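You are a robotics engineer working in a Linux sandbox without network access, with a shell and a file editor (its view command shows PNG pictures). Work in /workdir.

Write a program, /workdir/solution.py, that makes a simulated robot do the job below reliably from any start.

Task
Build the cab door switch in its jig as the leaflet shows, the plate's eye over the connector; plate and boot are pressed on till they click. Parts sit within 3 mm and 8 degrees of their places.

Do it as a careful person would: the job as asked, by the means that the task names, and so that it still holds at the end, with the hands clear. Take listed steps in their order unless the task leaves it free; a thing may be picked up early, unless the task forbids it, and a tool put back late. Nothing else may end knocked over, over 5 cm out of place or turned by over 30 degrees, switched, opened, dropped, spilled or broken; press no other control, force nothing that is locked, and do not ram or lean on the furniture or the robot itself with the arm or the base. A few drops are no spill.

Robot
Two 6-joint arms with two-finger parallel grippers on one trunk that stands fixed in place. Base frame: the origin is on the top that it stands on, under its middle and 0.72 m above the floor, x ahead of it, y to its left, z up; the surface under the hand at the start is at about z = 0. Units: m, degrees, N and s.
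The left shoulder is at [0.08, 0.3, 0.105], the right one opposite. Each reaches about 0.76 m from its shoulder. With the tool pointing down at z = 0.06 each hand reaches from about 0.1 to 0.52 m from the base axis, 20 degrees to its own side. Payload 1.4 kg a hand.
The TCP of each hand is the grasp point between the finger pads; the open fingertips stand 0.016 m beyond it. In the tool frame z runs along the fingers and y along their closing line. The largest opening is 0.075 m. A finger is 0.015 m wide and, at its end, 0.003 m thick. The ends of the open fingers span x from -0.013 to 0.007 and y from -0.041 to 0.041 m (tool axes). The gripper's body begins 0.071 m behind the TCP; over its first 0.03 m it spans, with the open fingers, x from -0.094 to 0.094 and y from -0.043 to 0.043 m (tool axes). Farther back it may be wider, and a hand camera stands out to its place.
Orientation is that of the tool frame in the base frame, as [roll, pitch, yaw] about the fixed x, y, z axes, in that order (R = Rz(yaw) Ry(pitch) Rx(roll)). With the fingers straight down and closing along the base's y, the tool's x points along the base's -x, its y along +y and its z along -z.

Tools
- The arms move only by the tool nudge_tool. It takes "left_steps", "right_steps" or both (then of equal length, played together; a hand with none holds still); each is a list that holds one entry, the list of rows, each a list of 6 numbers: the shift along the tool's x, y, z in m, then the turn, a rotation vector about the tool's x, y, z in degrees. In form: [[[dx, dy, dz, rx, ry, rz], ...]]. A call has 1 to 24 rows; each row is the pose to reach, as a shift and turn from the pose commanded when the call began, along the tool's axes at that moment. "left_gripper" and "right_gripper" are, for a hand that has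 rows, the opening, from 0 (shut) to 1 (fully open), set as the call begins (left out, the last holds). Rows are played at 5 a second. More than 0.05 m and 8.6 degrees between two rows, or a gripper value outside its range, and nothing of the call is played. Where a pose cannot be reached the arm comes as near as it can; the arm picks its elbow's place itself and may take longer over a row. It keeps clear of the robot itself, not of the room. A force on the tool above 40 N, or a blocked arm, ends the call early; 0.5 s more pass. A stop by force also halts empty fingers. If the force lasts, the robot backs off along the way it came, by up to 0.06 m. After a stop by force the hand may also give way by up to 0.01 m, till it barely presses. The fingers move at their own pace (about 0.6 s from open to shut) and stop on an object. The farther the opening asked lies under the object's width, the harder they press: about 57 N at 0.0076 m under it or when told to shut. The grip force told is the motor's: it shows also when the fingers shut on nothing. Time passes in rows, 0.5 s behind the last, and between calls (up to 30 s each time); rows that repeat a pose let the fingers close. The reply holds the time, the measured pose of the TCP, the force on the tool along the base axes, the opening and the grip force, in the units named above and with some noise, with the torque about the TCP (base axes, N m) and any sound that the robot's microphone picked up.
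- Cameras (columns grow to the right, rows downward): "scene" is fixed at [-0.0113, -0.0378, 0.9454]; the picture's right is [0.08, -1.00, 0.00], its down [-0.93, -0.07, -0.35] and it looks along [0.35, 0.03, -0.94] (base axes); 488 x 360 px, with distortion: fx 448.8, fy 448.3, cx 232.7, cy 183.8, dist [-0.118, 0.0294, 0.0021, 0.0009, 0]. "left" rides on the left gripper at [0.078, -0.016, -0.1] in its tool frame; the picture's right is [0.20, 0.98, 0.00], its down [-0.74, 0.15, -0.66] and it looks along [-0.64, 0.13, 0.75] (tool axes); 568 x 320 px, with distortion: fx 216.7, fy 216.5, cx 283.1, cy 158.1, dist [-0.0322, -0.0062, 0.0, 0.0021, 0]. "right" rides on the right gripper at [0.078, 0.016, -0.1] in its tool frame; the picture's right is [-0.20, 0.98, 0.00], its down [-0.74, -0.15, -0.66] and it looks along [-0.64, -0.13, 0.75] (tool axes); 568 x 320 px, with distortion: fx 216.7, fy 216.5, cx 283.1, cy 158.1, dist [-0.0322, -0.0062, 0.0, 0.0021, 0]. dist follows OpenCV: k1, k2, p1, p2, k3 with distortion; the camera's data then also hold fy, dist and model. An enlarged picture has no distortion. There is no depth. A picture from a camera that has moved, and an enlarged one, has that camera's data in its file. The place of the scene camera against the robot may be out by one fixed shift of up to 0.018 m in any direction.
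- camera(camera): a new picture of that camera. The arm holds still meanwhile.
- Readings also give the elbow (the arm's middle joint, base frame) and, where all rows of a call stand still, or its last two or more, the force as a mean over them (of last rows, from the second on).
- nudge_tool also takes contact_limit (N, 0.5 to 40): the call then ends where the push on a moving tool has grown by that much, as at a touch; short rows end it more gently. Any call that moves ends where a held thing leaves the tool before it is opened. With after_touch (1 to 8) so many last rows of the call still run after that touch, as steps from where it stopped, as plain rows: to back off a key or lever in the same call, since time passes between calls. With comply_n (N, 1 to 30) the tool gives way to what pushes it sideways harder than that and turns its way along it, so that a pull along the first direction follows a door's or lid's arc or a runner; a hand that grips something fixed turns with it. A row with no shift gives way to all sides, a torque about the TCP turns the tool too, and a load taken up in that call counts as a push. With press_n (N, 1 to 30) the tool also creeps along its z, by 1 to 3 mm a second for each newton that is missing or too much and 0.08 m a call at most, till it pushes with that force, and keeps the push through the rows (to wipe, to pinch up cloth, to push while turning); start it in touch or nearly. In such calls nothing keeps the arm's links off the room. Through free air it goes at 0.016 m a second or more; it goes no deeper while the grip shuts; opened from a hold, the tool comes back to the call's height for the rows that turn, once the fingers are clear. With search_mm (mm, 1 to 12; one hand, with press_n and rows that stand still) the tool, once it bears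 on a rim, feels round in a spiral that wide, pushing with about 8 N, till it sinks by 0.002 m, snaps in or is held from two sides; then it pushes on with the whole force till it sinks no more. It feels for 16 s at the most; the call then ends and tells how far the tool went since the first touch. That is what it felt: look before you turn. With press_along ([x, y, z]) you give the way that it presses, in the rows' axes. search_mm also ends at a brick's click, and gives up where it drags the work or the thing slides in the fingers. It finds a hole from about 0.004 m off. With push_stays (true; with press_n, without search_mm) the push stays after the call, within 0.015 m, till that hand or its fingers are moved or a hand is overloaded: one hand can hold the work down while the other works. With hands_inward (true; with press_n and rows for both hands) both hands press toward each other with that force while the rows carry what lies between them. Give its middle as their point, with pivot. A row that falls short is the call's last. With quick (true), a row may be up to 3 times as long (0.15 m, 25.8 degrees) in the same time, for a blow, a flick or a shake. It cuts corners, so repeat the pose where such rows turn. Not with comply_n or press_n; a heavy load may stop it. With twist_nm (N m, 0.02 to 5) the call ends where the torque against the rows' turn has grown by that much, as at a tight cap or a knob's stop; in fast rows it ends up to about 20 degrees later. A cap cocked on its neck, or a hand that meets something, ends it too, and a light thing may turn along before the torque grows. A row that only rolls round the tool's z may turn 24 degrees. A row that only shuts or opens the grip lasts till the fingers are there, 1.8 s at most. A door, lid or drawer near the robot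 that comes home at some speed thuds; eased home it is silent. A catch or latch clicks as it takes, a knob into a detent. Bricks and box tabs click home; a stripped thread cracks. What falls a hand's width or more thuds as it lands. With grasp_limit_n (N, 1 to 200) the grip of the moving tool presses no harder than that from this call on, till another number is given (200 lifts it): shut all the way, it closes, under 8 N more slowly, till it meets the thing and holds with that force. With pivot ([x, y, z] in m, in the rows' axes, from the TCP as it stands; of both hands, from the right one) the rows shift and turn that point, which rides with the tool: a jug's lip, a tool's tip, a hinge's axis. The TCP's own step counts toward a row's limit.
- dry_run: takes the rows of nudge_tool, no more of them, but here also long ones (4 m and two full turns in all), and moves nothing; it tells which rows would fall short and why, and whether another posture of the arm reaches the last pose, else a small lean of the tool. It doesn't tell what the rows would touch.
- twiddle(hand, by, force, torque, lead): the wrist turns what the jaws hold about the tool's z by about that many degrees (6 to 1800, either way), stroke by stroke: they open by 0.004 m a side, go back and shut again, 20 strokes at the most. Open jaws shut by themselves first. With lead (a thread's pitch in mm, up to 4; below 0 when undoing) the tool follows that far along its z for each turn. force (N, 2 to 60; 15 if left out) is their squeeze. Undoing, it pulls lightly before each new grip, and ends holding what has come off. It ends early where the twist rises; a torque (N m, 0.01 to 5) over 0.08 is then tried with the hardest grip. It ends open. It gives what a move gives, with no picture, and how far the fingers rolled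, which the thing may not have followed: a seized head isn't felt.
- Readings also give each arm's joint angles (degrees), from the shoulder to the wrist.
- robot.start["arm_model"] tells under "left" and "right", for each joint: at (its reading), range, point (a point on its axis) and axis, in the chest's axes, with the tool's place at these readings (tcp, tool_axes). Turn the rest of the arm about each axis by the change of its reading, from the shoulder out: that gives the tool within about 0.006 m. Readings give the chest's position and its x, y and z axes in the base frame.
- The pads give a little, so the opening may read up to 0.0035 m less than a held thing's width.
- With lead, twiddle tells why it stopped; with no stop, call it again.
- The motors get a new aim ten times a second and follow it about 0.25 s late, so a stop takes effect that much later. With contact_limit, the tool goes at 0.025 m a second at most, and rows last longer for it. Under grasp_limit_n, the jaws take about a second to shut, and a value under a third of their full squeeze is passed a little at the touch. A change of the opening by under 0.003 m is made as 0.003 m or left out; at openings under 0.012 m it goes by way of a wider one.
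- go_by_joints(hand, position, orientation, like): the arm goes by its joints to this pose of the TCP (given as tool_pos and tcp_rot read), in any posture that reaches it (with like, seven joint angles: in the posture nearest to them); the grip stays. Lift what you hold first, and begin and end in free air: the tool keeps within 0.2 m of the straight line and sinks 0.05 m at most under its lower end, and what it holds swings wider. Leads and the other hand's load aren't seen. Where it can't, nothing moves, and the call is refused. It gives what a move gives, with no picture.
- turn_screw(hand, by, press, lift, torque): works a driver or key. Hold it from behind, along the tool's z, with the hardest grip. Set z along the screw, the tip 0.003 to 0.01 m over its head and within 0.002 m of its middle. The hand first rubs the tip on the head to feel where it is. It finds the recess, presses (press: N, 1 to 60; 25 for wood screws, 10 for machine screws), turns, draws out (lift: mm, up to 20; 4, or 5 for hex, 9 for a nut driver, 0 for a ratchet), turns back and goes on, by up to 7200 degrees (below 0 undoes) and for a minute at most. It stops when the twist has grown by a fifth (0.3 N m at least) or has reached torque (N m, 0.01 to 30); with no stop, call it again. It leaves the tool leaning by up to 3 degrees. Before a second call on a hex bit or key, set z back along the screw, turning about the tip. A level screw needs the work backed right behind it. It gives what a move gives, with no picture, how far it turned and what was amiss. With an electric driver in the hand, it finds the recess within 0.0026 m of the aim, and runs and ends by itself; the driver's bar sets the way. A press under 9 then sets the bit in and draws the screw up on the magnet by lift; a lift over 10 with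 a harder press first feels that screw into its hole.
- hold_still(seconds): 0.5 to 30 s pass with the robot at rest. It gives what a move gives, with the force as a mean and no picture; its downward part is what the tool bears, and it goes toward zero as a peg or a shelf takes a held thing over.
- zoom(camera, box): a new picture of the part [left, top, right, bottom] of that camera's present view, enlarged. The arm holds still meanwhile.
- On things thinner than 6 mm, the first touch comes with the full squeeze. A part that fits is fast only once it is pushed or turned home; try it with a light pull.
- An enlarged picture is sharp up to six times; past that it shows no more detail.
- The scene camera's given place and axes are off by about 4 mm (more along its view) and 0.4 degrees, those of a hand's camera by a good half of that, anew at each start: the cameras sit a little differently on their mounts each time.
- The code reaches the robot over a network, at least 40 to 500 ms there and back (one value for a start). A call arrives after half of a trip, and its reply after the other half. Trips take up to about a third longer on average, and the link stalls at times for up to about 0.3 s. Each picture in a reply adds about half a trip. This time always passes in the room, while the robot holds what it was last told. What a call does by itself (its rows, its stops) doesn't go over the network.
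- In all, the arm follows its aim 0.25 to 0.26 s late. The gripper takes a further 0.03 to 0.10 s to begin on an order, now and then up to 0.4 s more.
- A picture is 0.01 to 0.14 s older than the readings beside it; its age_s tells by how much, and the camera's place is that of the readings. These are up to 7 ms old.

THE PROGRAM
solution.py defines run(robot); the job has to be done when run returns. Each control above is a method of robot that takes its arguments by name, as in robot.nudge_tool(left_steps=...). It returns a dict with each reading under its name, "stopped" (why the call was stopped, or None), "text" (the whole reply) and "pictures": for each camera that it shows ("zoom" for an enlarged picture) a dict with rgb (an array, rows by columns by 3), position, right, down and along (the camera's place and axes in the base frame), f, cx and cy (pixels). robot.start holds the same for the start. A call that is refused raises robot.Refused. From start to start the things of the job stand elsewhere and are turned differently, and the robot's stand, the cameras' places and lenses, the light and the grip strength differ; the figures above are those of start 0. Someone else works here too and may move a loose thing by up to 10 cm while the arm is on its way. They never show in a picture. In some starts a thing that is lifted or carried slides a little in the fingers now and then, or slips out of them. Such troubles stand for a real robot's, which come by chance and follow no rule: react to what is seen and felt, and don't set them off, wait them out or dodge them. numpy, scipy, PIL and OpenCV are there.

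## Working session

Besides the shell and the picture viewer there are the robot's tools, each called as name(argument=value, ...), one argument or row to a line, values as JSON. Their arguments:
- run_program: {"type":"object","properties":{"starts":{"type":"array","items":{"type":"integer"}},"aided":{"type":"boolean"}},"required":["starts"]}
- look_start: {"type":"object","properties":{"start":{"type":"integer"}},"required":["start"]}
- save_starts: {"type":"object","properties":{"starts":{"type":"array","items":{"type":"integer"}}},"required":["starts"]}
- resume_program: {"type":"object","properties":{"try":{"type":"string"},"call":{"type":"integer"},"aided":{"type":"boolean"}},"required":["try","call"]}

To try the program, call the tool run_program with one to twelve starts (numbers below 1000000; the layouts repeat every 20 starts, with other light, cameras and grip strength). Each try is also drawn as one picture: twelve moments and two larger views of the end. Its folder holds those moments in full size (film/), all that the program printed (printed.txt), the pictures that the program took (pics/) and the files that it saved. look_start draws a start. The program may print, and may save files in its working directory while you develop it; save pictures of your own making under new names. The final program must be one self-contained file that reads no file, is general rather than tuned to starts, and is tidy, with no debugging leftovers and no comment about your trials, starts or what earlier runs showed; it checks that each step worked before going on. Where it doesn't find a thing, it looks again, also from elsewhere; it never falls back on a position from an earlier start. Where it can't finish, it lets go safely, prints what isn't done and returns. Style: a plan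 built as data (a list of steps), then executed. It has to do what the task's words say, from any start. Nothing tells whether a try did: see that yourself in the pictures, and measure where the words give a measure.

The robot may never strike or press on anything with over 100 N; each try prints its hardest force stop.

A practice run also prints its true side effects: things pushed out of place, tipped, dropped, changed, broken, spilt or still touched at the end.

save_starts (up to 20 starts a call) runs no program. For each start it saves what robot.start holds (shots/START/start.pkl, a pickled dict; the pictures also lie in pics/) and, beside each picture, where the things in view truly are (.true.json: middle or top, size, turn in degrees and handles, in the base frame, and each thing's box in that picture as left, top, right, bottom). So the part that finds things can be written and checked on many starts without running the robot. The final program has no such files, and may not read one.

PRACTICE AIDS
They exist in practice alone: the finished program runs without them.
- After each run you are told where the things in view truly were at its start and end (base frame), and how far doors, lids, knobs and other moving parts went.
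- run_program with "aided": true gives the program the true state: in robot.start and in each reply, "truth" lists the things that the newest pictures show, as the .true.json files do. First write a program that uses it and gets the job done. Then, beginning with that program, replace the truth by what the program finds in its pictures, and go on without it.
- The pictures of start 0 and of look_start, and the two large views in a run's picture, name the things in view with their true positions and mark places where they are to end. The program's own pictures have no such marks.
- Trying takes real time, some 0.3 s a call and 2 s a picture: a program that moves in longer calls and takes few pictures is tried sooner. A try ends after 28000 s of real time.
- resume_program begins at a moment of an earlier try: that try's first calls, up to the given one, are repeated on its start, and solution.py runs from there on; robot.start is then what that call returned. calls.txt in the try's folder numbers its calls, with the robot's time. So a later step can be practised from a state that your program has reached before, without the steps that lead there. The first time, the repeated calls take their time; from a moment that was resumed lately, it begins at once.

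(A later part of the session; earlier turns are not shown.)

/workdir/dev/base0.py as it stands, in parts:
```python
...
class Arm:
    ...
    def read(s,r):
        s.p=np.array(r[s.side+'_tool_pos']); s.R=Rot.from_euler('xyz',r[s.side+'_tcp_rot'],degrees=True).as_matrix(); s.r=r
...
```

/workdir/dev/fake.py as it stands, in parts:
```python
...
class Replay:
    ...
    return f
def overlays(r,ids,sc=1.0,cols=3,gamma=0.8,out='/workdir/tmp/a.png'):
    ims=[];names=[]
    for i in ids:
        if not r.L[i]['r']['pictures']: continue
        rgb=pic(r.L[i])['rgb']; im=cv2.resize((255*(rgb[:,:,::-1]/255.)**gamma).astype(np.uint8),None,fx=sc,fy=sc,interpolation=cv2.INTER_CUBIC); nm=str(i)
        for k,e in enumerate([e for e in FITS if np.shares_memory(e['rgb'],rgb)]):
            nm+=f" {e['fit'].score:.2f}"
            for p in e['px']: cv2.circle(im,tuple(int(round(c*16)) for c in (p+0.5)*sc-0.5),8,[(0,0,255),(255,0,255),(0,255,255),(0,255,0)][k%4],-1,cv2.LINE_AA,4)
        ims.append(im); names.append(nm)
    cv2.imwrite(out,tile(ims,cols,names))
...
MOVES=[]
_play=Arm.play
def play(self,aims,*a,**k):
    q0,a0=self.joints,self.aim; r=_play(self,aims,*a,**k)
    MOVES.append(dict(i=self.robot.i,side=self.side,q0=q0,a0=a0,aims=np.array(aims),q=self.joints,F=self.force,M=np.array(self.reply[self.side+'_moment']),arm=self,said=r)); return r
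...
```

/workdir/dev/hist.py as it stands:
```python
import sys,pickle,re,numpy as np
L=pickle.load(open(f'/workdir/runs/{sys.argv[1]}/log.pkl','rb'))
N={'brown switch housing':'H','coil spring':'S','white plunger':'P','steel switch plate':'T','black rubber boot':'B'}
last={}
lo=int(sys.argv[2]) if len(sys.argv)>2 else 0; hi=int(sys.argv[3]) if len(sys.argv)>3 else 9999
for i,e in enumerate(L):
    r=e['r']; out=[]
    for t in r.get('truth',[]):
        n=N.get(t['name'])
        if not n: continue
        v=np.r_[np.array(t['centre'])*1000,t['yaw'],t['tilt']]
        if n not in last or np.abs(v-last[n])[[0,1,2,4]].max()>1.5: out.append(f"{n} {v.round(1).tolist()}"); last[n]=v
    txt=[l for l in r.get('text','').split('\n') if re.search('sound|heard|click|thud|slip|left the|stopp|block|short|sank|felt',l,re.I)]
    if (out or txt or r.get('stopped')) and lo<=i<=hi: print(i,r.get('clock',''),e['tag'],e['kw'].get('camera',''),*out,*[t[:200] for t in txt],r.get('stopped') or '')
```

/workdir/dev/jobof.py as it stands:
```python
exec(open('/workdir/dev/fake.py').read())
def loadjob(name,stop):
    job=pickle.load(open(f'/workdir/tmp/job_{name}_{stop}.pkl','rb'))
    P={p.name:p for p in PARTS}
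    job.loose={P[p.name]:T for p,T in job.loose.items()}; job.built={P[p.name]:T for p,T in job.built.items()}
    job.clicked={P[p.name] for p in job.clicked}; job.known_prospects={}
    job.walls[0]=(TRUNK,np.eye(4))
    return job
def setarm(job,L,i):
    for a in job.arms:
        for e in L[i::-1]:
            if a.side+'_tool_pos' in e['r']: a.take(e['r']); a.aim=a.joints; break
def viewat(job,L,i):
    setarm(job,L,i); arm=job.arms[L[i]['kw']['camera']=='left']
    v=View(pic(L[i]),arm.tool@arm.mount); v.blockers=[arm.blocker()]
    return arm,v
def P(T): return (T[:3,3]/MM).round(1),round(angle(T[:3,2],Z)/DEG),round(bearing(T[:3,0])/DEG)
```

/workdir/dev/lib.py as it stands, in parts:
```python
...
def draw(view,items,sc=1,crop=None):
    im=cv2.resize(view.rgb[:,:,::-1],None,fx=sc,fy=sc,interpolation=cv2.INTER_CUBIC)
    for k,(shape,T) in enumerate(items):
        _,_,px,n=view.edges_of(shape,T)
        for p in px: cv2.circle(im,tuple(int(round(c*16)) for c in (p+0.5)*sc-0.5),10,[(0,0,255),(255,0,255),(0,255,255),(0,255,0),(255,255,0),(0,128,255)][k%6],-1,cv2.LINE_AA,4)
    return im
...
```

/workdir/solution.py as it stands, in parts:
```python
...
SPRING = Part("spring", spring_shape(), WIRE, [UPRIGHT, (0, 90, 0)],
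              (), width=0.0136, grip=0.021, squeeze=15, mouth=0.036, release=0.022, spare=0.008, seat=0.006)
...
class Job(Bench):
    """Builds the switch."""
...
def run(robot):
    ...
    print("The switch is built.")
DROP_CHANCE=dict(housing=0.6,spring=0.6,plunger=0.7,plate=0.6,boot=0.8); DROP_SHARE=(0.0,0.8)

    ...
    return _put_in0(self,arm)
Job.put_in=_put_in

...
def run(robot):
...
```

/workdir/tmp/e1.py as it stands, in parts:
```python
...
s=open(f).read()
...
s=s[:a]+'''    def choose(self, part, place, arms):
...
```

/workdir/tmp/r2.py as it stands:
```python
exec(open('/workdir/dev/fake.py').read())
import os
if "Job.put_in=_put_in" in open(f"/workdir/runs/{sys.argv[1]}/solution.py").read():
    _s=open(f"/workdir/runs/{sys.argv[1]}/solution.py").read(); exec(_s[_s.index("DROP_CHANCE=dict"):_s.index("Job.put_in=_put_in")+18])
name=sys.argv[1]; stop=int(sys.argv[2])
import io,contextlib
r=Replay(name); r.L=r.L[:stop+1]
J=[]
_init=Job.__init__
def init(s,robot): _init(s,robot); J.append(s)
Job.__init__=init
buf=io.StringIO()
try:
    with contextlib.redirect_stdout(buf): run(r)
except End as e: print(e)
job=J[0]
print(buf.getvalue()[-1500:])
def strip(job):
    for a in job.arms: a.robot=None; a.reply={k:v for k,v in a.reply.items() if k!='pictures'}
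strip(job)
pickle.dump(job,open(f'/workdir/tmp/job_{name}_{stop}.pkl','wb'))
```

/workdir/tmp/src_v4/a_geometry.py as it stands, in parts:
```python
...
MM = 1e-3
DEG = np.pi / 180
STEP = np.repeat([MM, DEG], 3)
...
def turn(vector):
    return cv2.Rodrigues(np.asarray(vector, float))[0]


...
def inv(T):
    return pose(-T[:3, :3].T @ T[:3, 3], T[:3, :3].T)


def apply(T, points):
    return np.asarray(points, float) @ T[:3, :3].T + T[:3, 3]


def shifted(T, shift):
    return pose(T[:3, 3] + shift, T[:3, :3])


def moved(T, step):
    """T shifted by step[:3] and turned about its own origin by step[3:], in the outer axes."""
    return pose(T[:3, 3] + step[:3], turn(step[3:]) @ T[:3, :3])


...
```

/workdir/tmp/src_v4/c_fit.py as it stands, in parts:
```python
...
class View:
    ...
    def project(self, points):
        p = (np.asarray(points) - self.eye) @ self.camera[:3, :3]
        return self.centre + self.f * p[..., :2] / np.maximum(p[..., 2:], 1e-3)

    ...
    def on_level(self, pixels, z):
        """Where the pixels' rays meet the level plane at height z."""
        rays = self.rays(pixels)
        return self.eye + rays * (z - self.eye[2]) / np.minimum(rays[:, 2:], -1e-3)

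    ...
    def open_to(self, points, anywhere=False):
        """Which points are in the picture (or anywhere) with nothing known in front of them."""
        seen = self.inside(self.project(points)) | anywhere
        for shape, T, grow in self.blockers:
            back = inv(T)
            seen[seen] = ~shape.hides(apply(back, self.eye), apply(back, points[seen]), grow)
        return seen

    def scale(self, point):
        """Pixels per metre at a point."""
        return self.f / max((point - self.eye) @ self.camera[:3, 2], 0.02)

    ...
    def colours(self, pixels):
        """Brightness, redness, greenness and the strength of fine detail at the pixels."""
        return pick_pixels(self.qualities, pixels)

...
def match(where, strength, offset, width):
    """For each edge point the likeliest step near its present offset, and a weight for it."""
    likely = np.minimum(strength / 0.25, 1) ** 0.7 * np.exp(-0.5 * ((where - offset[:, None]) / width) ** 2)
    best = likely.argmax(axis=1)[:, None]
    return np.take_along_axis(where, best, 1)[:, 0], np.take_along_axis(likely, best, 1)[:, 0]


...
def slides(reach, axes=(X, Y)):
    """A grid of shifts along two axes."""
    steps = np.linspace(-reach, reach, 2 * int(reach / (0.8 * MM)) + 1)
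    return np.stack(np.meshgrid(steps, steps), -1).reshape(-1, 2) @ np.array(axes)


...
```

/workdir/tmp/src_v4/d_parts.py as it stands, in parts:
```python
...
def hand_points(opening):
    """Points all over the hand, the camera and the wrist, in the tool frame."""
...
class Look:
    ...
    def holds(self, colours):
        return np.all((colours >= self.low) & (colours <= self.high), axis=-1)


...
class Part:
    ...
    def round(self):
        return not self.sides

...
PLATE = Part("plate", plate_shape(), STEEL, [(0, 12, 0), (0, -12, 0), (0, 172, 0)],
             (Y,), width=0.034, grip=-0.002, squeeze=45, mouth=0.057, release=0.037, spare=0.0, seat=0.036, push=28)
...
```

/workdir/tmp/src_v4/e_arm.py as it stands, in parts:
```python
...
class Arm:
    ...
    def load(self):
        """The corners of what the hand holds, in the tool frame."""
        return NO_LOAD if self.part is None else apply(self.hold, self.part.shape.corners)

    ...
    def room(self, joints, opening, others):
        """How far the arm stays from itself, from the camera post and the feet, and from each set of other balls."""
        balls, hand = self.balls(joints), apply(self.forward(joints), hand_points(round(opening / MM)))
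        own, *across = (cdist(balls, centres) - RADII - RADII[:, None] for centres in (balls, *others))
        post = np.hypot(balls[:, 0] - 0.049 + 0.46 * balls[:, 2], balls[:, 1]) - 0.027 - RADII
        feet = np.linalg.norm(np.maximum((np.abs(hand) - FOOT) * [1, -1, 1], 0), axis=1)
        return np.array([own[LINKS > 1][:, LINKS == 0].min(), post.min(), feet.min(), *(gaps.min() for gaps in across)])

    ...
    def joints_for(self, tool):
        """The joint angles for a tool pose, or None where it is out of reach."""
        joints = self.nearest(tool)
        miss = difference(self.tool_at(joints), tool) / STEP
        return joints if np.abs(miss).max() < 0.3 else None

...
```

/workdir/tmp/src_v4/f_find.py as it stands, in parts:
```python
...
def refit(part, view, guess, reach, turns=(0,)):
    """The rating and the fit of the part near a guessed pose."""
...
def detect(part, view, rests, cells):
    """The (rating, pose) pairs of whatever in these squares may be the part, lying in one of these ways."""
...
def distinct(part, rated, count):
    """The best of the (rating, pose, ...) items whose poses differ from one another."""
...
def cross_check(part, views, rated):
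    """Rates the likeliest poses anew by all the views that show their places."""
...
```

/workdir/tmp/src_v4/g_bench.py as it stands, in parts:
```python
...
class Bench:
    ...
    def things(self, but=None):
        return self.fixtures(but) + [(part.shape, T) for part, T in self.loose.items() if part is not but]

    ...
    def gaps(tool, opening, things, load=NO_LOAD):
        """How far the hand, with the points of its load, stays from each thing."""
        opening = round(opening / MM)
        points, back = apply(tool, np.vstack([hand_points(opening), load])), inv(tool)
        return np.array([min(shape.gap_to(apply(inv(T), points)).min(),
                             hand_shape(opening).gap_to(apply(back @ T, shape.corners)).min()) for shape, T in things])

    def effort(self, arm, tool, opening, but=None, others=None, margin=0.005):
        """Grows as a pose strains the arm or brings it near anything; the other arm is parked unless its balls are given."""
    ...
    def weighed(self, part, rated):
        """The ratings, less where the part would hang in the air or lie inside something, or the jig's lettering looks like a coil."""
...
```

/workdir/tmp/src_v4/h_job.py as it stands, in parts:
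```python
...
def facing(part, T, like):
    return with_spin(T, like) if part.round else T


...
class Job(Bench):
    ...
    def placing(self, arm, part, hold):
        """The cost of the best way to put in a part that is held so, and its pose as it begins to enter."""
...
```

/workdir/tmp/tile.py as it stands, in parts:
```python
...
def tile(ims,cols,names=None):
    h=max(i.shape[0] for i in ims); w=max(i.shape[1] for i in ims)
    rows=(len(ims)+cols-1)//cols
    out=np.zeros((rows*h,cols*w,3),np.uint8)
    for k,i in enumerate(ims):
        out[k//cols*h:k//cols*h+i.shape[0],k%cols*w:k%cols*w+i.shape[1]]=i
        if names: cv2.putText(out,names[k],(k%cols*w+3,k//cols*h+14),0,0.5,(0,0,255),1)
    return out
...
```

```bash
cd /workdir; export OMP_NUM_THREADS=1 OPENBLAS_NUM_THREADS=1; sed -i 's/^_play=Arm.play/_fplay=Arm.play/; s/r=_play(self,aims/r=_fplay(self,aims/' dev/fake.py
(timeout 560 python3 tmp/r2.py 030_start212 358 2>&1 | tail -3 | cut -c1-200 &  timeout 560 python3 tmp/r2.py 030_start216 236 2>&1 | tail -3 | cut -c1-200; wait); ls -t tmp/job_* | head -3
sed -n '73,125p;127,145p;167,188p' runs/030_start218/debug.txt | cut -c1-150
```

```text
  candidates plate []
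  candidates plate [(0.27, [397.0, 234.0, 9.0], 166), (0.24, [295.0, -94.0, 20.0], 171)]

  candidates plate []
  candidates plate [(0.1, [280.0, 272.0, 8.0], 173)]

tmp/job_030_start212_358.pkl
tmp/job_030_start216_236.pkl
tmp/job_029_start209_286.pkl
  examine spring [(0.76, [257.0, 137.0, 7.0], 89, 91), (0.45, [259.0, 135.0, 9.0], 3, 0)]
  examine spring [(0.89, [257.0, 134.0, 9.0], 87, 90), (0.49, [258.0, 145.0, -2.0], 3, 0)]
    track 0.91 0.65 [ 0.5 -1.2  0.4  1.5  0.  -0.3]
    track 1 0.73 [-0.7  0.9 -0.6  0.2  0.  -0.1]
grasp spring right 1.93 [257. 131.  20.] tilt 40 head 90
    track 0.28 0.62 [0. 0. 0. 0. 0. 0.]
  the spring is no longer under the hand
  examine spring [(0.76, [259.0, 158.0, 10.0], 95, -92)]
  examine spring [(0.79, [259.0, 158.0, 10.0], 95, -92), (0.47, [259.0, 145.0, -2.0], 2, 0)]
    track 0.88 0.63 [-0.2 -0.1 -0.2  0.2 -0.   0.4]
    track 0.83 0.59 [-0.6 -1.  -1.8 -1.4 -0.2  1.3]
grasp spring left 1.49 [258. 159.  17.] tilt 33 head -90
    track 1 0.8 [-0.5 -2.3  0.4 -1.3  0.8  0.6]
  at grasp [  2.7   0.2 -26.6  -0.    0.1   0. ] [0.4 0.  0.1]
    track 1 0.74 [ 0.2 -0.9 -0.3 -0.5  0.1  0.1]
  at grasp [  0.2  -0.4 -18.   -0.1  -0.1   0.1] [-0.4  0.   1.6]
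    track 1 0.75 [ 0.1 -0.5 -0.2 -0.1  0.  -0. ]
  at grasp [  0.4   0.7 -12.    0.4   0.2  -0. ] [ 0.5 -0.4  0.1]
    track 0.7 0.56 [-0.1  0.1  0.5 -0.6 -0.5  0.1]
  at grasp [-0.8  0.3 -1.3 -0.1 -0.  -0.5] [0.6 1.9 5.4]
  opening 13.2 13.8
  watch 0.62 [257. -92. 140.] 40
    jig left 0.79 222 [-0.5 -1.5  3.4 -0.1  0.2 -0.4]
    jig right 0.8 373 [ 1.   2.9 -2.1 -0.1  0.6 -0.2]
  fit spring 0.66 73 [np.float64(0.92), np.float64(0.41)] [-0.5 -0.3  2.4 -0.8  1.4  0. ]
  miss [ 1.9 -3.6 -0.  -2.2 -2.4 -0. ] gap 13.2 True
  miss [ 0.7  0.4 -0.  -0.  -0.2 -0. ] gap 8.7 False
    jig left 0.81 232 [-0.3  0.   0.3  0.1  0.1  0. ]
    jig right 0.8 372 [0.2 0.2 0.1 0.1 0.  0.1]
  fit spring 0.46 69 [np.float64(0.65), np.float64(0.3)] [-0.4 -0.4 -1.5 -1.9  3.2 -0.1]
  miss [ 0.8  1.2 -0.   2.3 -3.2 -0. ] gap 6.9 True
  miss [-0.3 -0.9 -0.   0.1 -0.  -0. ] gap 8.1 False
    jig left 0.85 208 [-0.2 -0.4 -0.  -0.   0.  -0.1]
    jig right 0.82 358 [ 0.1 -0.   0.2  0.  -0.   0. ]
  fit spring 0.4 70 [np.float64(0.56), np.float64(0.26)] [ 0.1 -0.1 -0.9 -0.4  1.3 -0. ]
  miss [-0.5 -1.1 -0.   0.7 -1.3  0. ] gap 7.2 True
  miss [-0.4  0.  -0.   0.1 -0.2  0. ] gap 8.3 False
    jig left 0.85 205 [-0.  -0.1 -0.2  0.1  0.  -0. ]
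    jig right 0.83 354 [ 0.2  0.1  0.1  0.1 -0.   0. ]
  fit spring 0.49 69 [np.float64(0.69), np.float64(0.37)] [-1.8 -1.7 -1.7 -5.5  9.3 -0.3]
  miss [ 1.3  1.9 -0.   6.  -9.4  0. ] gap 6.7 True
  miss [ 0.3 -0.4 -0.  -0.5 -0.1 -0. ] gap 9.5 False
    jig left 0.86 158 [-0.1 -0.8 -0.2  0.1 -0.2 -0.2]
    jig right 0.83 334 [0.1 0.1 0.2 0.2 0.  0.1]
  fit spring 0.36 76 [np.float64(0.44), 0.0] [-5.3 -2.6  4.7 -3.2  4.9 -0.2]
  miss [ 5.5  0.5 -0.   1.7 -5.3  0. ] gap 14.4 True
   !! left stopped in row 2 (left hand): the arm was blocked (forearm on something outside); the commanded pose is now the measured one 
  miss [ 3.2  0.5 -0.   1.7 -4.4  0. ] gap 15.0 False
  miss [-0.1  6.2 -0.   1.8 -0.9  0. ] gap 23.3 False
  miss [-0.5  6.  -0.   1.4 -0.5  0. ] gap 24.1 False
  miss [-0.8  6.9 -0.   1.4 -0.2  0. ] gap 24.6 False
  miss [-2.   6.5 -0.   2.   0.5  0. ] gap 24.9 False
  the spring could not be lined up
  examine spring [(0.64, [161.0, 148.0, 6.0], 91, 59), (0.24, [170.0, 164.0, -1.0], 1, 0)]
  examine spring [(0.66, [161.0, 148.0, 6.0], 91, 59), (0.34, [166.0, 159.0, -2.0], 0, 0)]
    track 0.74 0.53 [ 0.1 -0.1 -0.1 -0.3  0.2  0.4]
    track 0.69 0.49 [-1.   0.5  0.5  3.  -2.   3.9]
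grasp spring left 0.43 [171. 171.  17.] tilt 22 head 63
    track 0.49 0.36 [-1.9  1.8  1.1 -0.3  1.5 -4.7]
  at grasp [ -3.4   2.5 -23.3  -0.8  -0.9  -0.4] [-0.2  0.1 -0.5]
    track 0.63 0.47 [-0.2 -0.1 -0.  -0.4  0.1 -0.6]
  at grasp [ -0.   -0.9 -19.   -0.2  -0.1  -0.1] [-0.3  0.4 -0.2]
    track 0.7 0.56 [ 0.2 -0.4  0.3  0.2 -0.1  0.6]
  at grasp [ -1.4   0.3 -12.2  -0.2  -0.1   0.1] [0.6 0.3 0.2]
    track 0.58 0.51 [-0.7  0.1 -0.5  0.2  1.1  0.7]
  at grasp [ 0.8 -0.7 -1.3  0.  -0.1  0.1] [0.9 2.3 2.5]
  opening 13.3 14.5
  watch 0.59 [257. -92. 140.] 40
    jig left 0.76 245 [ 0.6 -2.7  4.2 -0.6  0.6  0.4]
    jig right 0.78 372 [ 0.8  3.  -2.1 -0.   0.7 -0.2]
  fit spring 0.5 119 [np.float64(0.6), np.float64(0.59)] [-0.7 -0.2  1.9  1.4  1.8  0.1]
  the spring has moved too far in the fingers
  examine spring [(0.59, [169.0, 162.0, 8.0], 90, 65), (0.29, [160.0, 152.0, -1.0], 0, 0)]
  examine spring [(0.68, [168.0, 163.0, 7.0], 90, 64), (0.38, [163.0, 151.0, -1.0], 1, 0)]
    track 0.74 0.53 [ 3.1 -2.1 -0.3  1.1 -0.5 -4.5]
    track 0.72 0.52 [-2.8  2.   1.9  3.2 -2.7  3.9]
grasp spring left 0.44 [168. 163.  19.] tilt 22 head 63
    track 0.64 0.46 [-0.9  1.5 -1.6 -0.1  0.5 -1.2]
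  at grasp [  0.8  -1.5 -26.4   0.1   0.2  -0.1] [-0.2 -0.4  0.9]
    track 0.55 0.47 [-0.6  0.1 -0.  -0.1  0.3 -0.7]
  at grasp [  0.9   0.  -16.9   0.1   0.1   0. ] [-0.2  0.6  0.8]
    track 0.63 0.5 [-0.   0.1 -0.6 -0.4 -0.2  1.3]
  at grasp [  0.2   0.1 -13.7  -0.    0.1  -0. ] [0.1 0.3 0.2]
    track 0.59 0.5 [ 0.2 -0.1 -0.4  0.2  0.2  0.8]
  at grasp [-0.4 -1.4 -3.4  0.2  0.   0. ] [1.7 4.5 6.6]
    track 0.61 0.54 [-0.6  0.3  0.1  0.4  0.5 -1.3]
  at grasp [-0.5 -1.6 -3.   0.  -0.1 -0.4] [ 2.4  8.  11.7]
    track 0.59 0.53 [-0.1  0.1 -0.1  0.2  0.2 -0.5]
  at grasp [-0.  -1.5 -3.   0.3 -0.4  0.2] [ 3.9  8.1 12.4]
    track 0.55 0.47 [ 0.2 -0.1 -0.2  0.1  0.1  0.4]
  at grasp [-0.1 -1.4 -3.   0.1 -0.3  0.1] [ 4.4 11.4 19. ]
   !! left stopped in row 1 (left hand): the force on the tool passed its limit at 40 N (the readings are from after the stop); the commanded pose is 
  opening 17.3 0.1
  the fingers did not close squarely on the spring
```

```bash
cd /workdir; export OMP_NUM_THREADS=1 OPENBLAS_NUM_THREADS=1; python3 - <<'E'
import glob,re,numpy as np
rows=[]
for f in sorted(glob.glob('runs/02[4-9]*/debug.txt')+glob.glob('runs/030*/debug.txt')):
    cur=None
    for l in open(f):
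        if l.startswith('grasp '): cur=[f[5:17],l.split()[1],l.split('tilt')[1].split()[0],[]]; rows.append(cur)
        m=re.match(r'\s+at grasp \[(.*?)\] \[(.*?)\]',l)
        if m and cur: cur[3].append((np.array(m[1].split(),float),np.array(m[2].split(),float)))
print(len(rows), np.bincount([len(r[3]) for r in rows]))
F=[np.linalg.norm(s[1]) for r in rows for s in r[3][:3]]
print('hover force pct',np.percentile(F,[50,90,99,100]).round(1))
F=[np.linalg.norm(r[3][-1][1]) for r in rows if len(r[3])==4]
print('final force pct',np.percentile(F,[50,90,99,100]).round(1))
for r in rows:
    if len(r[3])>4 or (r[3] and np.linalg.norm(r[3][-1][1])>7): print(r[:3],' | '.join(f"{s[0][:3].round(1).tolist()} F{np.linalg.norm(s[1]):.0f}" for s in r[3][3:]))
E
python3 - <<'E'
import pickle
L=pickle.load(open('/workdir/runs/030_start218/log.pkl','rb'))
for i,e in enumerate(L):
    r=e['r']
    if r.get('stopped'): print(i,r['clock'],r['left_tool_pos'],r['left_tcp_rot'],r['left_elbow'],r['left_joint angles'])
for t in L[0]['r']['truth']: print(t['name'],t.get('centre',t.get('top')),t.get('size'),t.get('yaw'))
E
```

```text
223 [ 32   0   0   0 160  13   3  15]
hover force pct [1.  1.7 2.5 2.7]
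final force pct [1.1 2.5 5.9 6.3]
['024_start167', 'plate', '29'] [-0.7, 1.5, -3.4] F3 | [-0.8, 1.4, -3.1] F8 | [-0.4, 1.4, -2.8] F11 | [-0.5, 1.4, -2.4] F14
['024_start167', 'plate', '45'] [-10.4, 2.7, -35.9] F1 | [-10.4, 2.6, -35.7] F1 | [-10.4, 2.5, -35.6] F2 | [-10.4, 2.5, -35.5] F1
['024_start167', 'plate', '45'] [-12.8, 3.0, -34.1] F2 | [-12.8, 2.9, -34.1] F1 | [-12.7, 2.9, -34.1] F1 | [-12.7, 2.9, -34.0] F1
['024_start167', 'plate', '12'] [0.0, 2.8, -28.8] F1 | [0.1, 2.9, -28.9] F1 | [0.0, 2.8, -28.8] F1 | [0.1, 2.8, -28.7] F1
['024_start167', 'plate', '12'] [-0.5, 2.1, -29.6] F0 | [-0.5, 2.1, -29.5] F1 | [-0.5, 2.1, -29.4] F0 | [-0.5, 2.1, -29.4] F1
['024_start167', 'plate', '12'] [-0.5, 1.2, -30.2] F1 | [-0.6, 1.1, -30.1] F1 | [-0.6, 1.1, -30.0] F2 | [-0.6, 1.1, -29.9] F2
['026_start167', 'plate', '40'] [0.7, -0.3, -6.0] F6 | [0.0, -3.8, -0.6] F6 | [-0.2, -3.6, -0.9] F7 | [-0.1, -3.5, -0.9] F9
['026_start167', 'plate', '32'] [-0.8, 0.2, -7.1] F6 | [-1.8, 1.1, -4.9] F17 | [-0.9, -0.1, -3.9] F20 | [-0.4, -0.4, -3.6] F25
['026_start187', 'plate', '32'] [0.0, 0.5, -5.3] F6 | [-0.1, 0.7, -5.0] F15 | [0.0, 0.6, -5.0] F19 | [-0.3, 0.5, -4.0] F22
['026_start187', 'plate', '25'] [-2.1, -0.9, -2.4] F0 | [-0.8, -0.1, 0.3] F3
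['026_start187', 'plate', '40'] [-2.2, -0.8, -4.3] F2 | [-2.0, -0.6, 3.2] F2 | [0.9, -0.3, -0.5] F1
['028_start207', 'plate', '28'] [-0.1, 0.6, -2.8] F3 | [0.1, 0.2, -2.2] F8
['028_start227', 'plate', '37'] [1.0, -0.8, -2.4] F2 | [2.1, -0.3, -1.5] F3
['028_start247', 'plate', '28'] [-0.7, 0.1, -3.3] F5 | [-0.8, 0.2, -3.2] F7 | [-0.8, -0.0, -2.8] F13 | [-0.8, 0.1, -2.8] F17
['029_start200', 'plunger', '0'] [0.6, 0.1, -3.1] F1 | [-0.1, 0.1, 0.1] F3
['029_start203', 'boot', '0'] [-0.7, 0.5, -2.3] F1 | [0.3, -1.1, 0.6] F1
['029_start206', 'housing', '0'] [-0.0, -0.2, -2.4] F1 | [0.7, -1.0, 0.8] F2
['029_start206', 'spring', '33'] [1.0, 0.3, -2.3] F4 | [1.0, 0.3, -2.2] F6 | [0.8, 0.5, -1.8] F8
['029_start209', 'spring', '0'] [-2.4, -0.1, -5.3] F1 | [-0.5, 0.1, 1.6] F1
['029_start210', 'housing', '1'] [1.1, -0.3, 2.8] F1 | [2.1, -0.4, 1.1] F1
['029_start210', 'boot', '12'] [-2.6, -0.2, 0.6] F1 | [-0.8, 0.2, 2.7] F2 | [1.2, 0.6, 0.0] F2
['029_start247', 'plunger', '25'] [2.7, -6.8, -3.7] F4 | [3.0, -6.6, -3.9] F5 | [3.0, -6.5, -3.8] F6 | [3.2, -6.5, -4.0] F6
['029_start247', 'plunger', '25'] [2.3, -6.6, -5.5] F5 | [2.6, -6.5, -5.6] F5 | [2.3, -7.2, -4.6] F5 | [2.4, -7.2, -4.7] F5
['030_start211', 'plate', '0'] [-2.0, -0.3, -4.7] F1 | [-0.1, 0.4, 1.1] F3
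['030_start212', 'plunger', '25'] [-0.5, 1.2, -2.8] F6 | [-0.5, 1.2, -2.8] F4 | [-0.6, 1.2, -2.7] F7 | [-0.7, 1.2, -2.6] F9
['030_start213', 'housing', '1'] [0.1, 0.8, -2.2] F1 | [-0.4, 0.2, 1.2] F2
['030_start215', 'plunger', '0'] [0.4, 0.1, -3.7] F1 | [-1.5, -0.3, 0.6] F1
['030_start215', 'plate', '1'] [0.5, -2.2, -4.0] F1 | [-0.1, 0.1, 1.0] F1
['030_start217', 'plunger', '12'] [-3.0, -0.4, -2.6] F1 | [1.4, -0.1, 1.1] F0
['030_start218', 'spring', '22'] [-0.4, -1.4, -3.4] F8 | [-0.5, -1.6, -3.0] F14 | [-0.0, -1.5, -3.0] F15 | [-0.1, -1.4, -3.0] F23
['030_start218', 'spring', '29'] [-1.6, 0.0, -6.7] F10 | [-0.7, 0.1, -6.0] F14 | [-1.1, 0.2, -5.5] F19 | [-1.4, 0.4, -4.9] F22
210 375.0 [0.2651, 0.0696, 0.0856] [175.6, -72.6, 36.5] [0.0949, 0.111, 0.305] [79.5, 40.6, 0.0, 103.7, 85.0, 152.7, -36.0]
332 638.4 [0.1641, 0.1676, 0.0207] [175.7, -24.1, -113.7] [0.0231, 0.3089, 0.3629] [13.7, -12.6, 0.0, 148.9, 52.7, 67.2, 77.2]
brown switch housing [0.14, -0.025, 0.018] [0.044, 0.028, 0.036] -141.0
coil spring [0.254, 0.259, 0.013] [0.014, 0.014, 0.025] 91.0
white plunger [0.308, -0.038, 0.015] [0.016, 0.016, 0.031] -96.0
steel switch plate [0.196, 0.061, 0.006] [0.069, 0.035, 0.016] -158.0
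black rubber boot [0.267, -0.117, 0.011] [0.026, 0.026, 0.022] -5.0
boot tip [0.338, 0.31, 0.018] None None
grey switch cover [0.351, 0.306, 0.008] [0.05, 0.022, 0.015] -16.0
boot tip [0.328, 0.38, 0.018] None None
grey switch cover [0.342, 0.381, 0.008] [0.05, 0.022, 0.015] 6.0
small kit board [0.288, 0.195, 0.011] [0.06, 0.11, 0.022] -90.0
grey switch cover [0.241, 0.308, 0.008] [0.05, 0.022, 0.015] 11.0
boot tip [0.228, 0.305, 0.018] None None
grey switch cover [0.232, 0.373, 0.008] [0.05, 0.022, 0.015] -10.0
red thumb screw [0.368, 0.49, 0.024] [0.02, 0.02, 0.037] -90.0
red thumb screw [0.368, 0.53, 0.024] [0.02, 0.02, 0.037] -90.0
screw holder [0.368, 0.55, 0.008] [0.16, 0.032, 0.016] -90.0
```

```bash
cd /workdir; export OMP_NUM_THREADS=1 OPENBLAS_NUM_THREADS=1; python3 dev/hist.py 030_start218 150 300 | cut -c1-150 | head -40; python3 - <<'E'
import pickle
L=pickle.load(open('/workdir/runs/030_start218/log.pkl','rb'))
print([(i,e['kw']['camera'][0]) for i,e in enumerate(L) if e['tag']=='zoom' and 180<i<270])
E
```

```text
189 343.3 nudge_tool  S [256.0, 146.0, 40.0, 1.0, 90.0] 
191 349.4 nudge_tool  S [263.0, 85.0, 87.0, -125.0, 163.0] 
192 352.6 nudge_tool  S [268.0, 72.0, 73.0, -140.0, 179.0] 
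198 363.4 nudge_tool  S [268.0, 69.0, 69.0, -140.0, 178.0] 
201 366.5 nudge_tool  S [269.0, 70.0, 70.0, -140.0, 176.0] 
207 373.0 nudge_tool  S [267.0, 70.0, 74.0, -138.0, 164.0] 
210 375.0 nudge_tool  stopped in row 2 (left hand): the arm was blocked (forearm on something outside); the commanded pose is now the measured one sto
211 377.1 nudge_tool  S [270.0, 63.0, 83.0, -138.0, 160.0] 
213 381.4 nudge_tool  S [271.0, 61.0, 85.0, -139.0, 159.0] 
217 388.3 nudge_tool  S [271.0, 76.0, 93.0, -144.0, 159.0] 
222 421.7 nudge_tool  S [184.0, 153.0, 43.0, -101.0, 139.0] 
223 425.1 nudge_tool  S [161.0, 172.0, 15.0, -93.0, 118.0] 
225 428.4 nudge_tool  S [163.0, 168.0, 17.0, -94.0, 117.0] 
226 430.8 nudge_tool  S [165.0, 160.0, 10.0, -84.0, 106.0] 
227 432.1 nudge_tool  S [166.0, 160.0, 7.0, -30.0, 90.0] 
249 469.5 nudge_tool  S [165.0, 160.0, 41.0, -23.0, 89.0] 
251 475.7 nudge_tool  S [254.0, 84.0, 87.0, 163.0, 168.0] 
252 478.4 nudge_tool  S [267.0, 74.0, 70.0, 159.0, 177.0] 
259 489.7 nudge_tool  S [266.0, 75.0, 110.0, 159.0, 177.0] 
264 514.0 nudge_tool  S [167.0, 145.0, 33.0, 138.0, 92.0] 
265 516.0 nudge_tool  S [166.0, 151.0, 23.0, 148.0, 91.0] 
266 518.3 nudge_tool  S [166.0, 150.0, 7.0, 146.0, 91.0] 
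285 544.7 nudge_tool  S [166.0, 151.0, 7.0, 157.0, 89.0] 
287 547.0 nudge_tool  S [166.0, 152.0, 39.0, 158.0, 89.0] 
289 553.1 nudge_tool  S [251.0, 80.0, 88.0, 147.0, 163.0] 
290 555.9 nudge_tool  S [266.0, 72.0, 72.0, 151.0, 174.0] 
297 567.3 nudge_tool  S [265.0, 74.0, 112.0, 151.0, 174.0] 
300 586.7 nudge_tool  S [265.0, 73.0, 114.0, 151.0, 174.0] 
[(182, 'l'), (184, 'l'), (186, 'l'), (196, 'l'), (197, 'r'), (199, 'l'), (200, 'r'), (202, 'l'), (203, 'r'), (205, 'l'), (206, 'r'), (208, 'l'), (209, 'r'), (231, 'l'), (234, 'l'), (240, 'l'), (242, 'l'), (244, 'l'), (246, 'l'), (256, 'l'), (257, 'r')]
```

```bash
cd /workdir; export OMP_NUM_THREADS=1 OPENBLAS_NUM_THREADS=1; cat > tmp/t1.py <<'E'
exec(open('/workdir/dev/fake.py').read())
name='030_start218'
_s=open(f"/workdir/runs/{name}/solution.py").read(); exec(_s[_s.index("DROP_CHANCE=dict"):_s.index("Job.put_in=_put_in")+18])
import io,contextlib
r=Replay(name); r.L=r.L[:260]; J=[]
_init=Job.__init__
def init(s,robot): _init(s,robot); J.append(s)
Job.__init__=init
ims=[];names=[]
_f=Job.fit_at_jig
def f(self,part,views,guess,starts,spread):
    v,fit=_f(self,part,views,guess,starts,spread)
    if part is SPRING:
        for w in views: ims.append(draw(w,[(part.shape,fit.pose)])); names.append(str(r.i))
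        if r.i>250:
            for a in self.arms: a.robot=None
            pickle.dump(self,open(f'/workdir/tmp/job_{name}_257.pkl','wb'))
            for a in self.arms: a.robot=r
    return v,fit
Job.fit_at_jig=f
try:
    with contextlib.redirect_stdout(io.StringIO()): run(r)
except End as e: print(e)
cv2.imwrite('/workdir/tmp/a.png',tile([ims[k] for k in (0,1,6,7,10,11)],2,[names[k] for k in (0,1,6,7,10,11)]))
E
timeout 580 python3 tmp/t1.py 2>&1 | tail -3
```

```text
end of log
```

View /workdir/tmp/a.png

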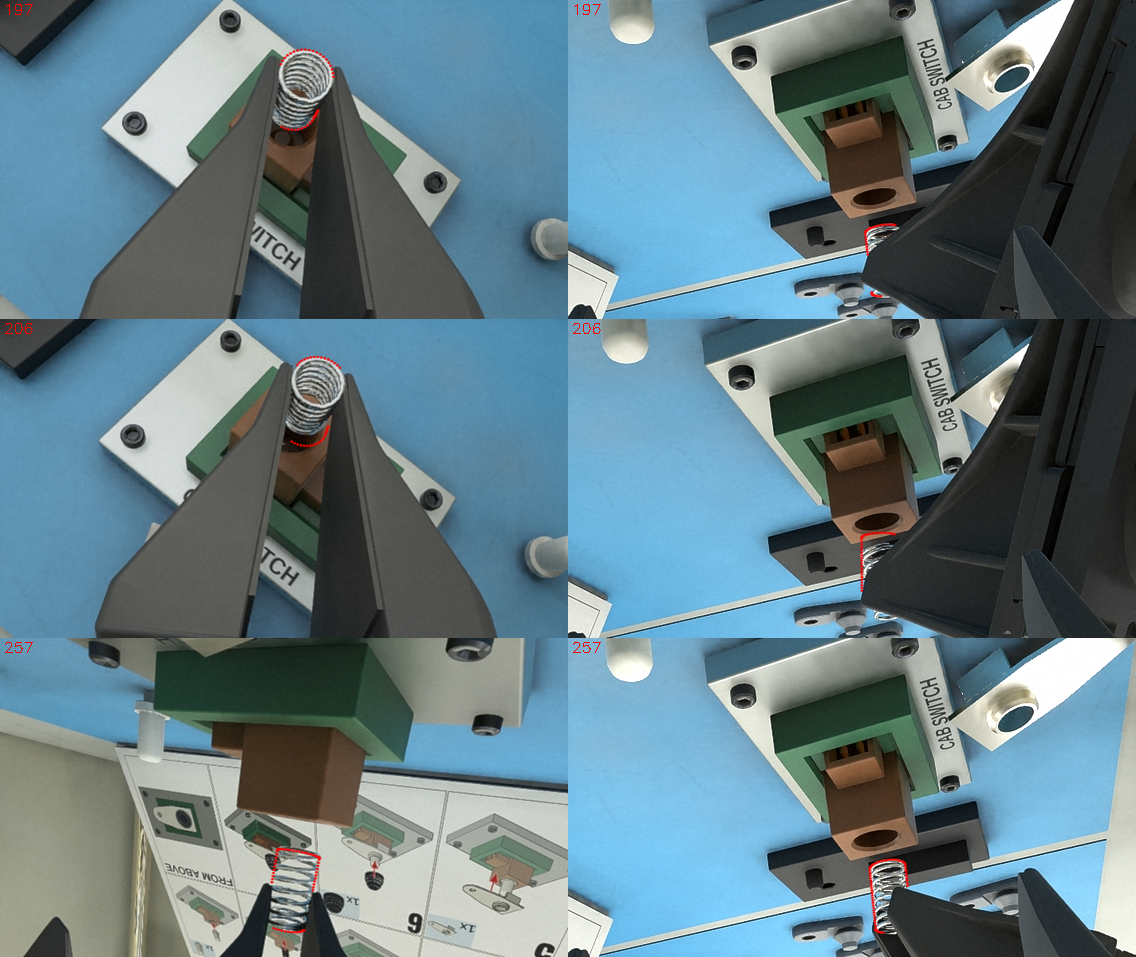

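```bash
cd /workdir; export OMP_NUM_THREADS=1 OPENBLAS_NUM_THREADS=1; cat > tmp/t2.py <<'E'
exec(open('/workdir/dev/jobof.py').read())
job=loadjob('030_start218',257); arm=job.arms[1]; part=SPRING; arm.part=SPRING
c,entry=job.placing(arm,part,arm.hold); print(c,P(entry@inv(arm.hold)),P(arm.tool))
print(arm.hold.round(3), (arm.joints/DEG).round(), (arm.limits/DEG).round())
for d in ([0,0,0,0,0,0],[-0.7,-0.2,1.9,1.4,1.8,0.1]):
  hold=inv(arm.tool)@moved(arm.carried,np.array(d)*STEP)
  e=facing(part,entry,arm.tool@hold)
  for h in np.linspace(part.release,part.release+part.spare,5):
    tool=shifted(e,(h-part.mouth)*Z)@inv(hold); q=arm.joints_for(tool)
    print(round(h,3),round(job.effort(arm,tool,part.width),2),(job.gaps(tool,part.width,job.things()+job.walls)/MM).round(), None if q is None else ((q/DEG).round(),(arm.room(q,part.width,[job.arms[0].parked_balls])/MM).round()),(apply(tool,hand_points(14))[:,2].min()/MM).round())
E
timeout 580 python3 tmp/t2.py 2>&1 | tail -22
```

```text
0.004907936110876342 (array([259. ,  76.1,  73.1]), 113, 148) (array([257.3,  79.8,  81.2]), 114, 144)
[[-0.393  0.015 -0.92   0.019]
 [ 0.038  0.999  0.    -0.   ]
 [ 0.919 -0.035 -0.393  0.021]
 [ 0.     0.     0.     1.   ]] [ 57. -32. 161. -11. 112.  11.] [[-148.  -88.    2.  -88.    2. -118.]
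 [ 173.  118.  175.   88.  178.  118.]]
0.022 12.9 [ 20.  45.  -0.  88.  29. 152.  47. 174.] (array([ 57., -26., 165., -21., 111.,  12.]), array([100., 135.,  72., 314.])) -2.0
0.024 6.12 [ 21.  47.   2.  89.  30. 152.  49. 174.] (array([ 57., -26., 164., -21., 111.,  12.]), array([100., 135.,  72., 314.])) -0.0
0.026 1.9 [ 23.  49.   4.  90.  32. 152.  50. 174.] (array([ 57., -27., 164., -20., 111.,  12.]), array([101., 136.,  72., 314.])) 2.0
0.028 0.2 [ 25.  51.   6.  90.  33. 152.  51. 174.] (array([ 57., -27., 164., -19., 111.,  12.]), array([101., 137.,  72., 314.])) 4.0
0.03 0.0 [ 26.  53.   8.  91.  33. 152.  51. 175.] (array([ 57., -28., 163., -18., 111.,  12.]), array([102., 137.,  72., 314.])) 6.0
0.022 45.19 [ 18.  40.  -2.  88.  29. 152.  44. 174.] (array([ 57., -25., 167., -27., 111.,  12.]), array([ 94., 133.,  73., 315.])) -10.0
0.024 32.07 [ 20.  42.  -0.  89.  29. 152.  44. 174.] (array([ 57., -26., 167., -26., 111.,  12.]), array([ 95., 134.,  73., 315.])) -8.0
0.026 21.51 [ 22.  44.   2.  89.  30. 152.  44. 174.] (array([ 57., -26., 167., -25., 111.,  12.]), array([ 95., 134.,  73., 315.])) -6.0
0.028 13.52 [ 24.  46.   4.  90.  32. 153.  44. 174.] (array([ 57., -27., 166., -25., 111.,  12.]), array([ 96., 135.,  73., 315.])) -4.0
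0.03 8.03 [ 25.  48.   6.  91.  33. 153.  44. 174.] (array([ 57., -27., 166., -24., 111.,  12.]), array([ 97., 135.,  73., 315.])) -2.0
```

```bash
cd /workdir; export OMP_NUM_THREADS=1 OPENBLAS_NUM_THREADS=1; cat > tmp/t3.py <<'E'
exec(open('/workdir/dev/jobof.py').read())
import time
name,stop=sys.argv[1],int(sys.argv[2]); near=np.array(eval(sys.argv[3]))*MM
job=loadjob(name,stop); part=PLATE
print('trail',job.trail.round(3),len(job.pictures))
leanings=[turn(a*Z)@(tilt*Y) for tilt in range(15,106,15) for a in np.linspace(0,2*np.pi,round(24*np.sin(tilt*DEG)),endpoint=False)]
since=len(job.pictures)-int(sys.argv[4])
views=[v for v in job.views(since) if v.open_to(near+slides(0.03)[::40]).mean()>0.6]
print(len(leanings),[round(v.scale(near)*MM,2) for v in views])
ims=[]
for v in views:
    t=time.time()
    cell=v.on_level(v.project(near),0.012)[0]*[1,1,0]
    found=job.weighed(part,detect(part,v,leanings,[cell]))
    best=distinct(part,found,4)
    print(round(time.time()-t),[(round(float(x),2),P(T)) for x,T in best])
    x,fit=refit(part,v,best[0][1],0.002); inner=apply(fit.pose,part.shape.inner); c=v.colours(v.project(inner))
    print('   score',round(fit.score,2),'marks',round(fit.marks,2),'colour',part.look.holds(c).mean().round(2),np.percentile(c,[10,50,90],axis=0).round(2).T.tolist())
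    print('   cross',[(round(float(x),2),P(T)) for x,T in distinct(part,cross_check(part,views,found),3)])
    ims.append(draw(v,[(part.shape,best[0][1])]))
cv2.imwrite(f'/workdir/tmp/a{name[-3:]}.png',tile(ims,3,['']*len(ims)))
E
(timeout 580 python3 tmp/t3.py 030_start212 358 '(245,4,27)' 12 2>&1 | tail -14 > tmp/o1.txt & timeout 580 python3 tmp/t3.py 030_start216 236 '(339,103,18)' 12 2>&1 | tail -14 > tmp/o2.txt; wait); cat tmp/o1.txt tmp/o2.txt | sed 's/array//g' | cut -c1-260
```

```text
trail [ 0.22   0.015 -0.   ] 42
126 [np.float64(1.51), np.float64(1.52)]
13 [(0.82, (([238.6,  10.3,  41.6]), 54, -39)), (0.44, (([239. ,  -1.6,  47.8]), 57, -62)), (0.4, (([230.6,  -3.2,  22.4]), 78, 95)), (0.36, (([231.7,   9.1,  46.9]), 103, -87))]
   score 0.85 marks 1.0 colour 0.55 [[4.55, 4.94, 5.31], [-0.56, -0.14, 0.08], [0.02, 0.06, 0.12], [0.01, 0.05, 0.13]]
   cross [(0.66, (([238.6,  10.3,  41.6]), 54, -39)), (0.34, (([244.8,  25.7,  55.6]), 92, -57)), (0.28, (([239. ,  -1.6,  47.8]), 57, -62))]
12 [(0.64, (([239.7,  13.3,  36.5]), 53, -41)), (0.38, (([233.2,   0.8,  45.5]), 77, 90)), (0.33, (([247.7,  18.4,  50. ]), 74, -32)), (0.28, (([242.3,   6.8,  51.9]), 91, -29))]
   score 0.66 marks 1.0 colour 0.58 [[4.13, 5.05, 5.28], [-0.39, 0.01, 0.24], [0.01, 0.05, 0.09], [0.01, 0.04, 0.15]]
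   cross [(0.64, (([239.7,  13.3,  36.5]), 53, -41)), (0.14, (([247.7,  18.4,  50. ]), 74, -32)), (0.0, (([233.2,   0.8,  45.5]), 77, 90))]
trail [0.346 0.075 0.075] 30
126 [np.float64(1.9), np.float64(1.41)]
14 [(0.81, (([354.3, 113.9,  27.3]), 38, -129)), (0.42, (([347.4, 120.3,  21.5]), 68, -156)), (0.42, (([351.1, 108. ,  42. ]), 65, -15)), (0.38, (([369.5,  90.7,  23.8]), 99, 155))]
   score 0.8 marks 0.92 colour 0.87 [[3.9, 4.8, 5.03], [-0.05, 0.13, 0.23], [0.04, 0.06, 0.07], [0.0, 0.02, 0.11]]
   cross [(0.7, (([354.3, 113.9,  27.3]), 38, -129)), (0.44, (([351.1, 108. ,  42. ]), 65, -15)), (0.4, (([347.4, 120.3,  21.5]), 68, -156))]
10 [(0.53, (([350.4, 116.8,  28.4]), 39, -130)), (0.34, (([352.6, 111.8,  24.1]), 106, -50)), (0.29, (([352. , 114. ,  21.9]), 100, -42)), (0.27, (([336.9, 132. ,  46.9]), 67, -45))]
   score 0.61 marks 0.72 colour 0.71 [[4.2, 4.84, 5.18], [-0.5, 0.09, 0.28], [0.03, 0.06, 0.14], [0.02, 0.04, 0.12]]
   cross [(0.7, (([350.4, 116.8,  28.4]), 39, -130)), (0.09, (([352.6, 111.8,  24.1]), 106, -50))]
```

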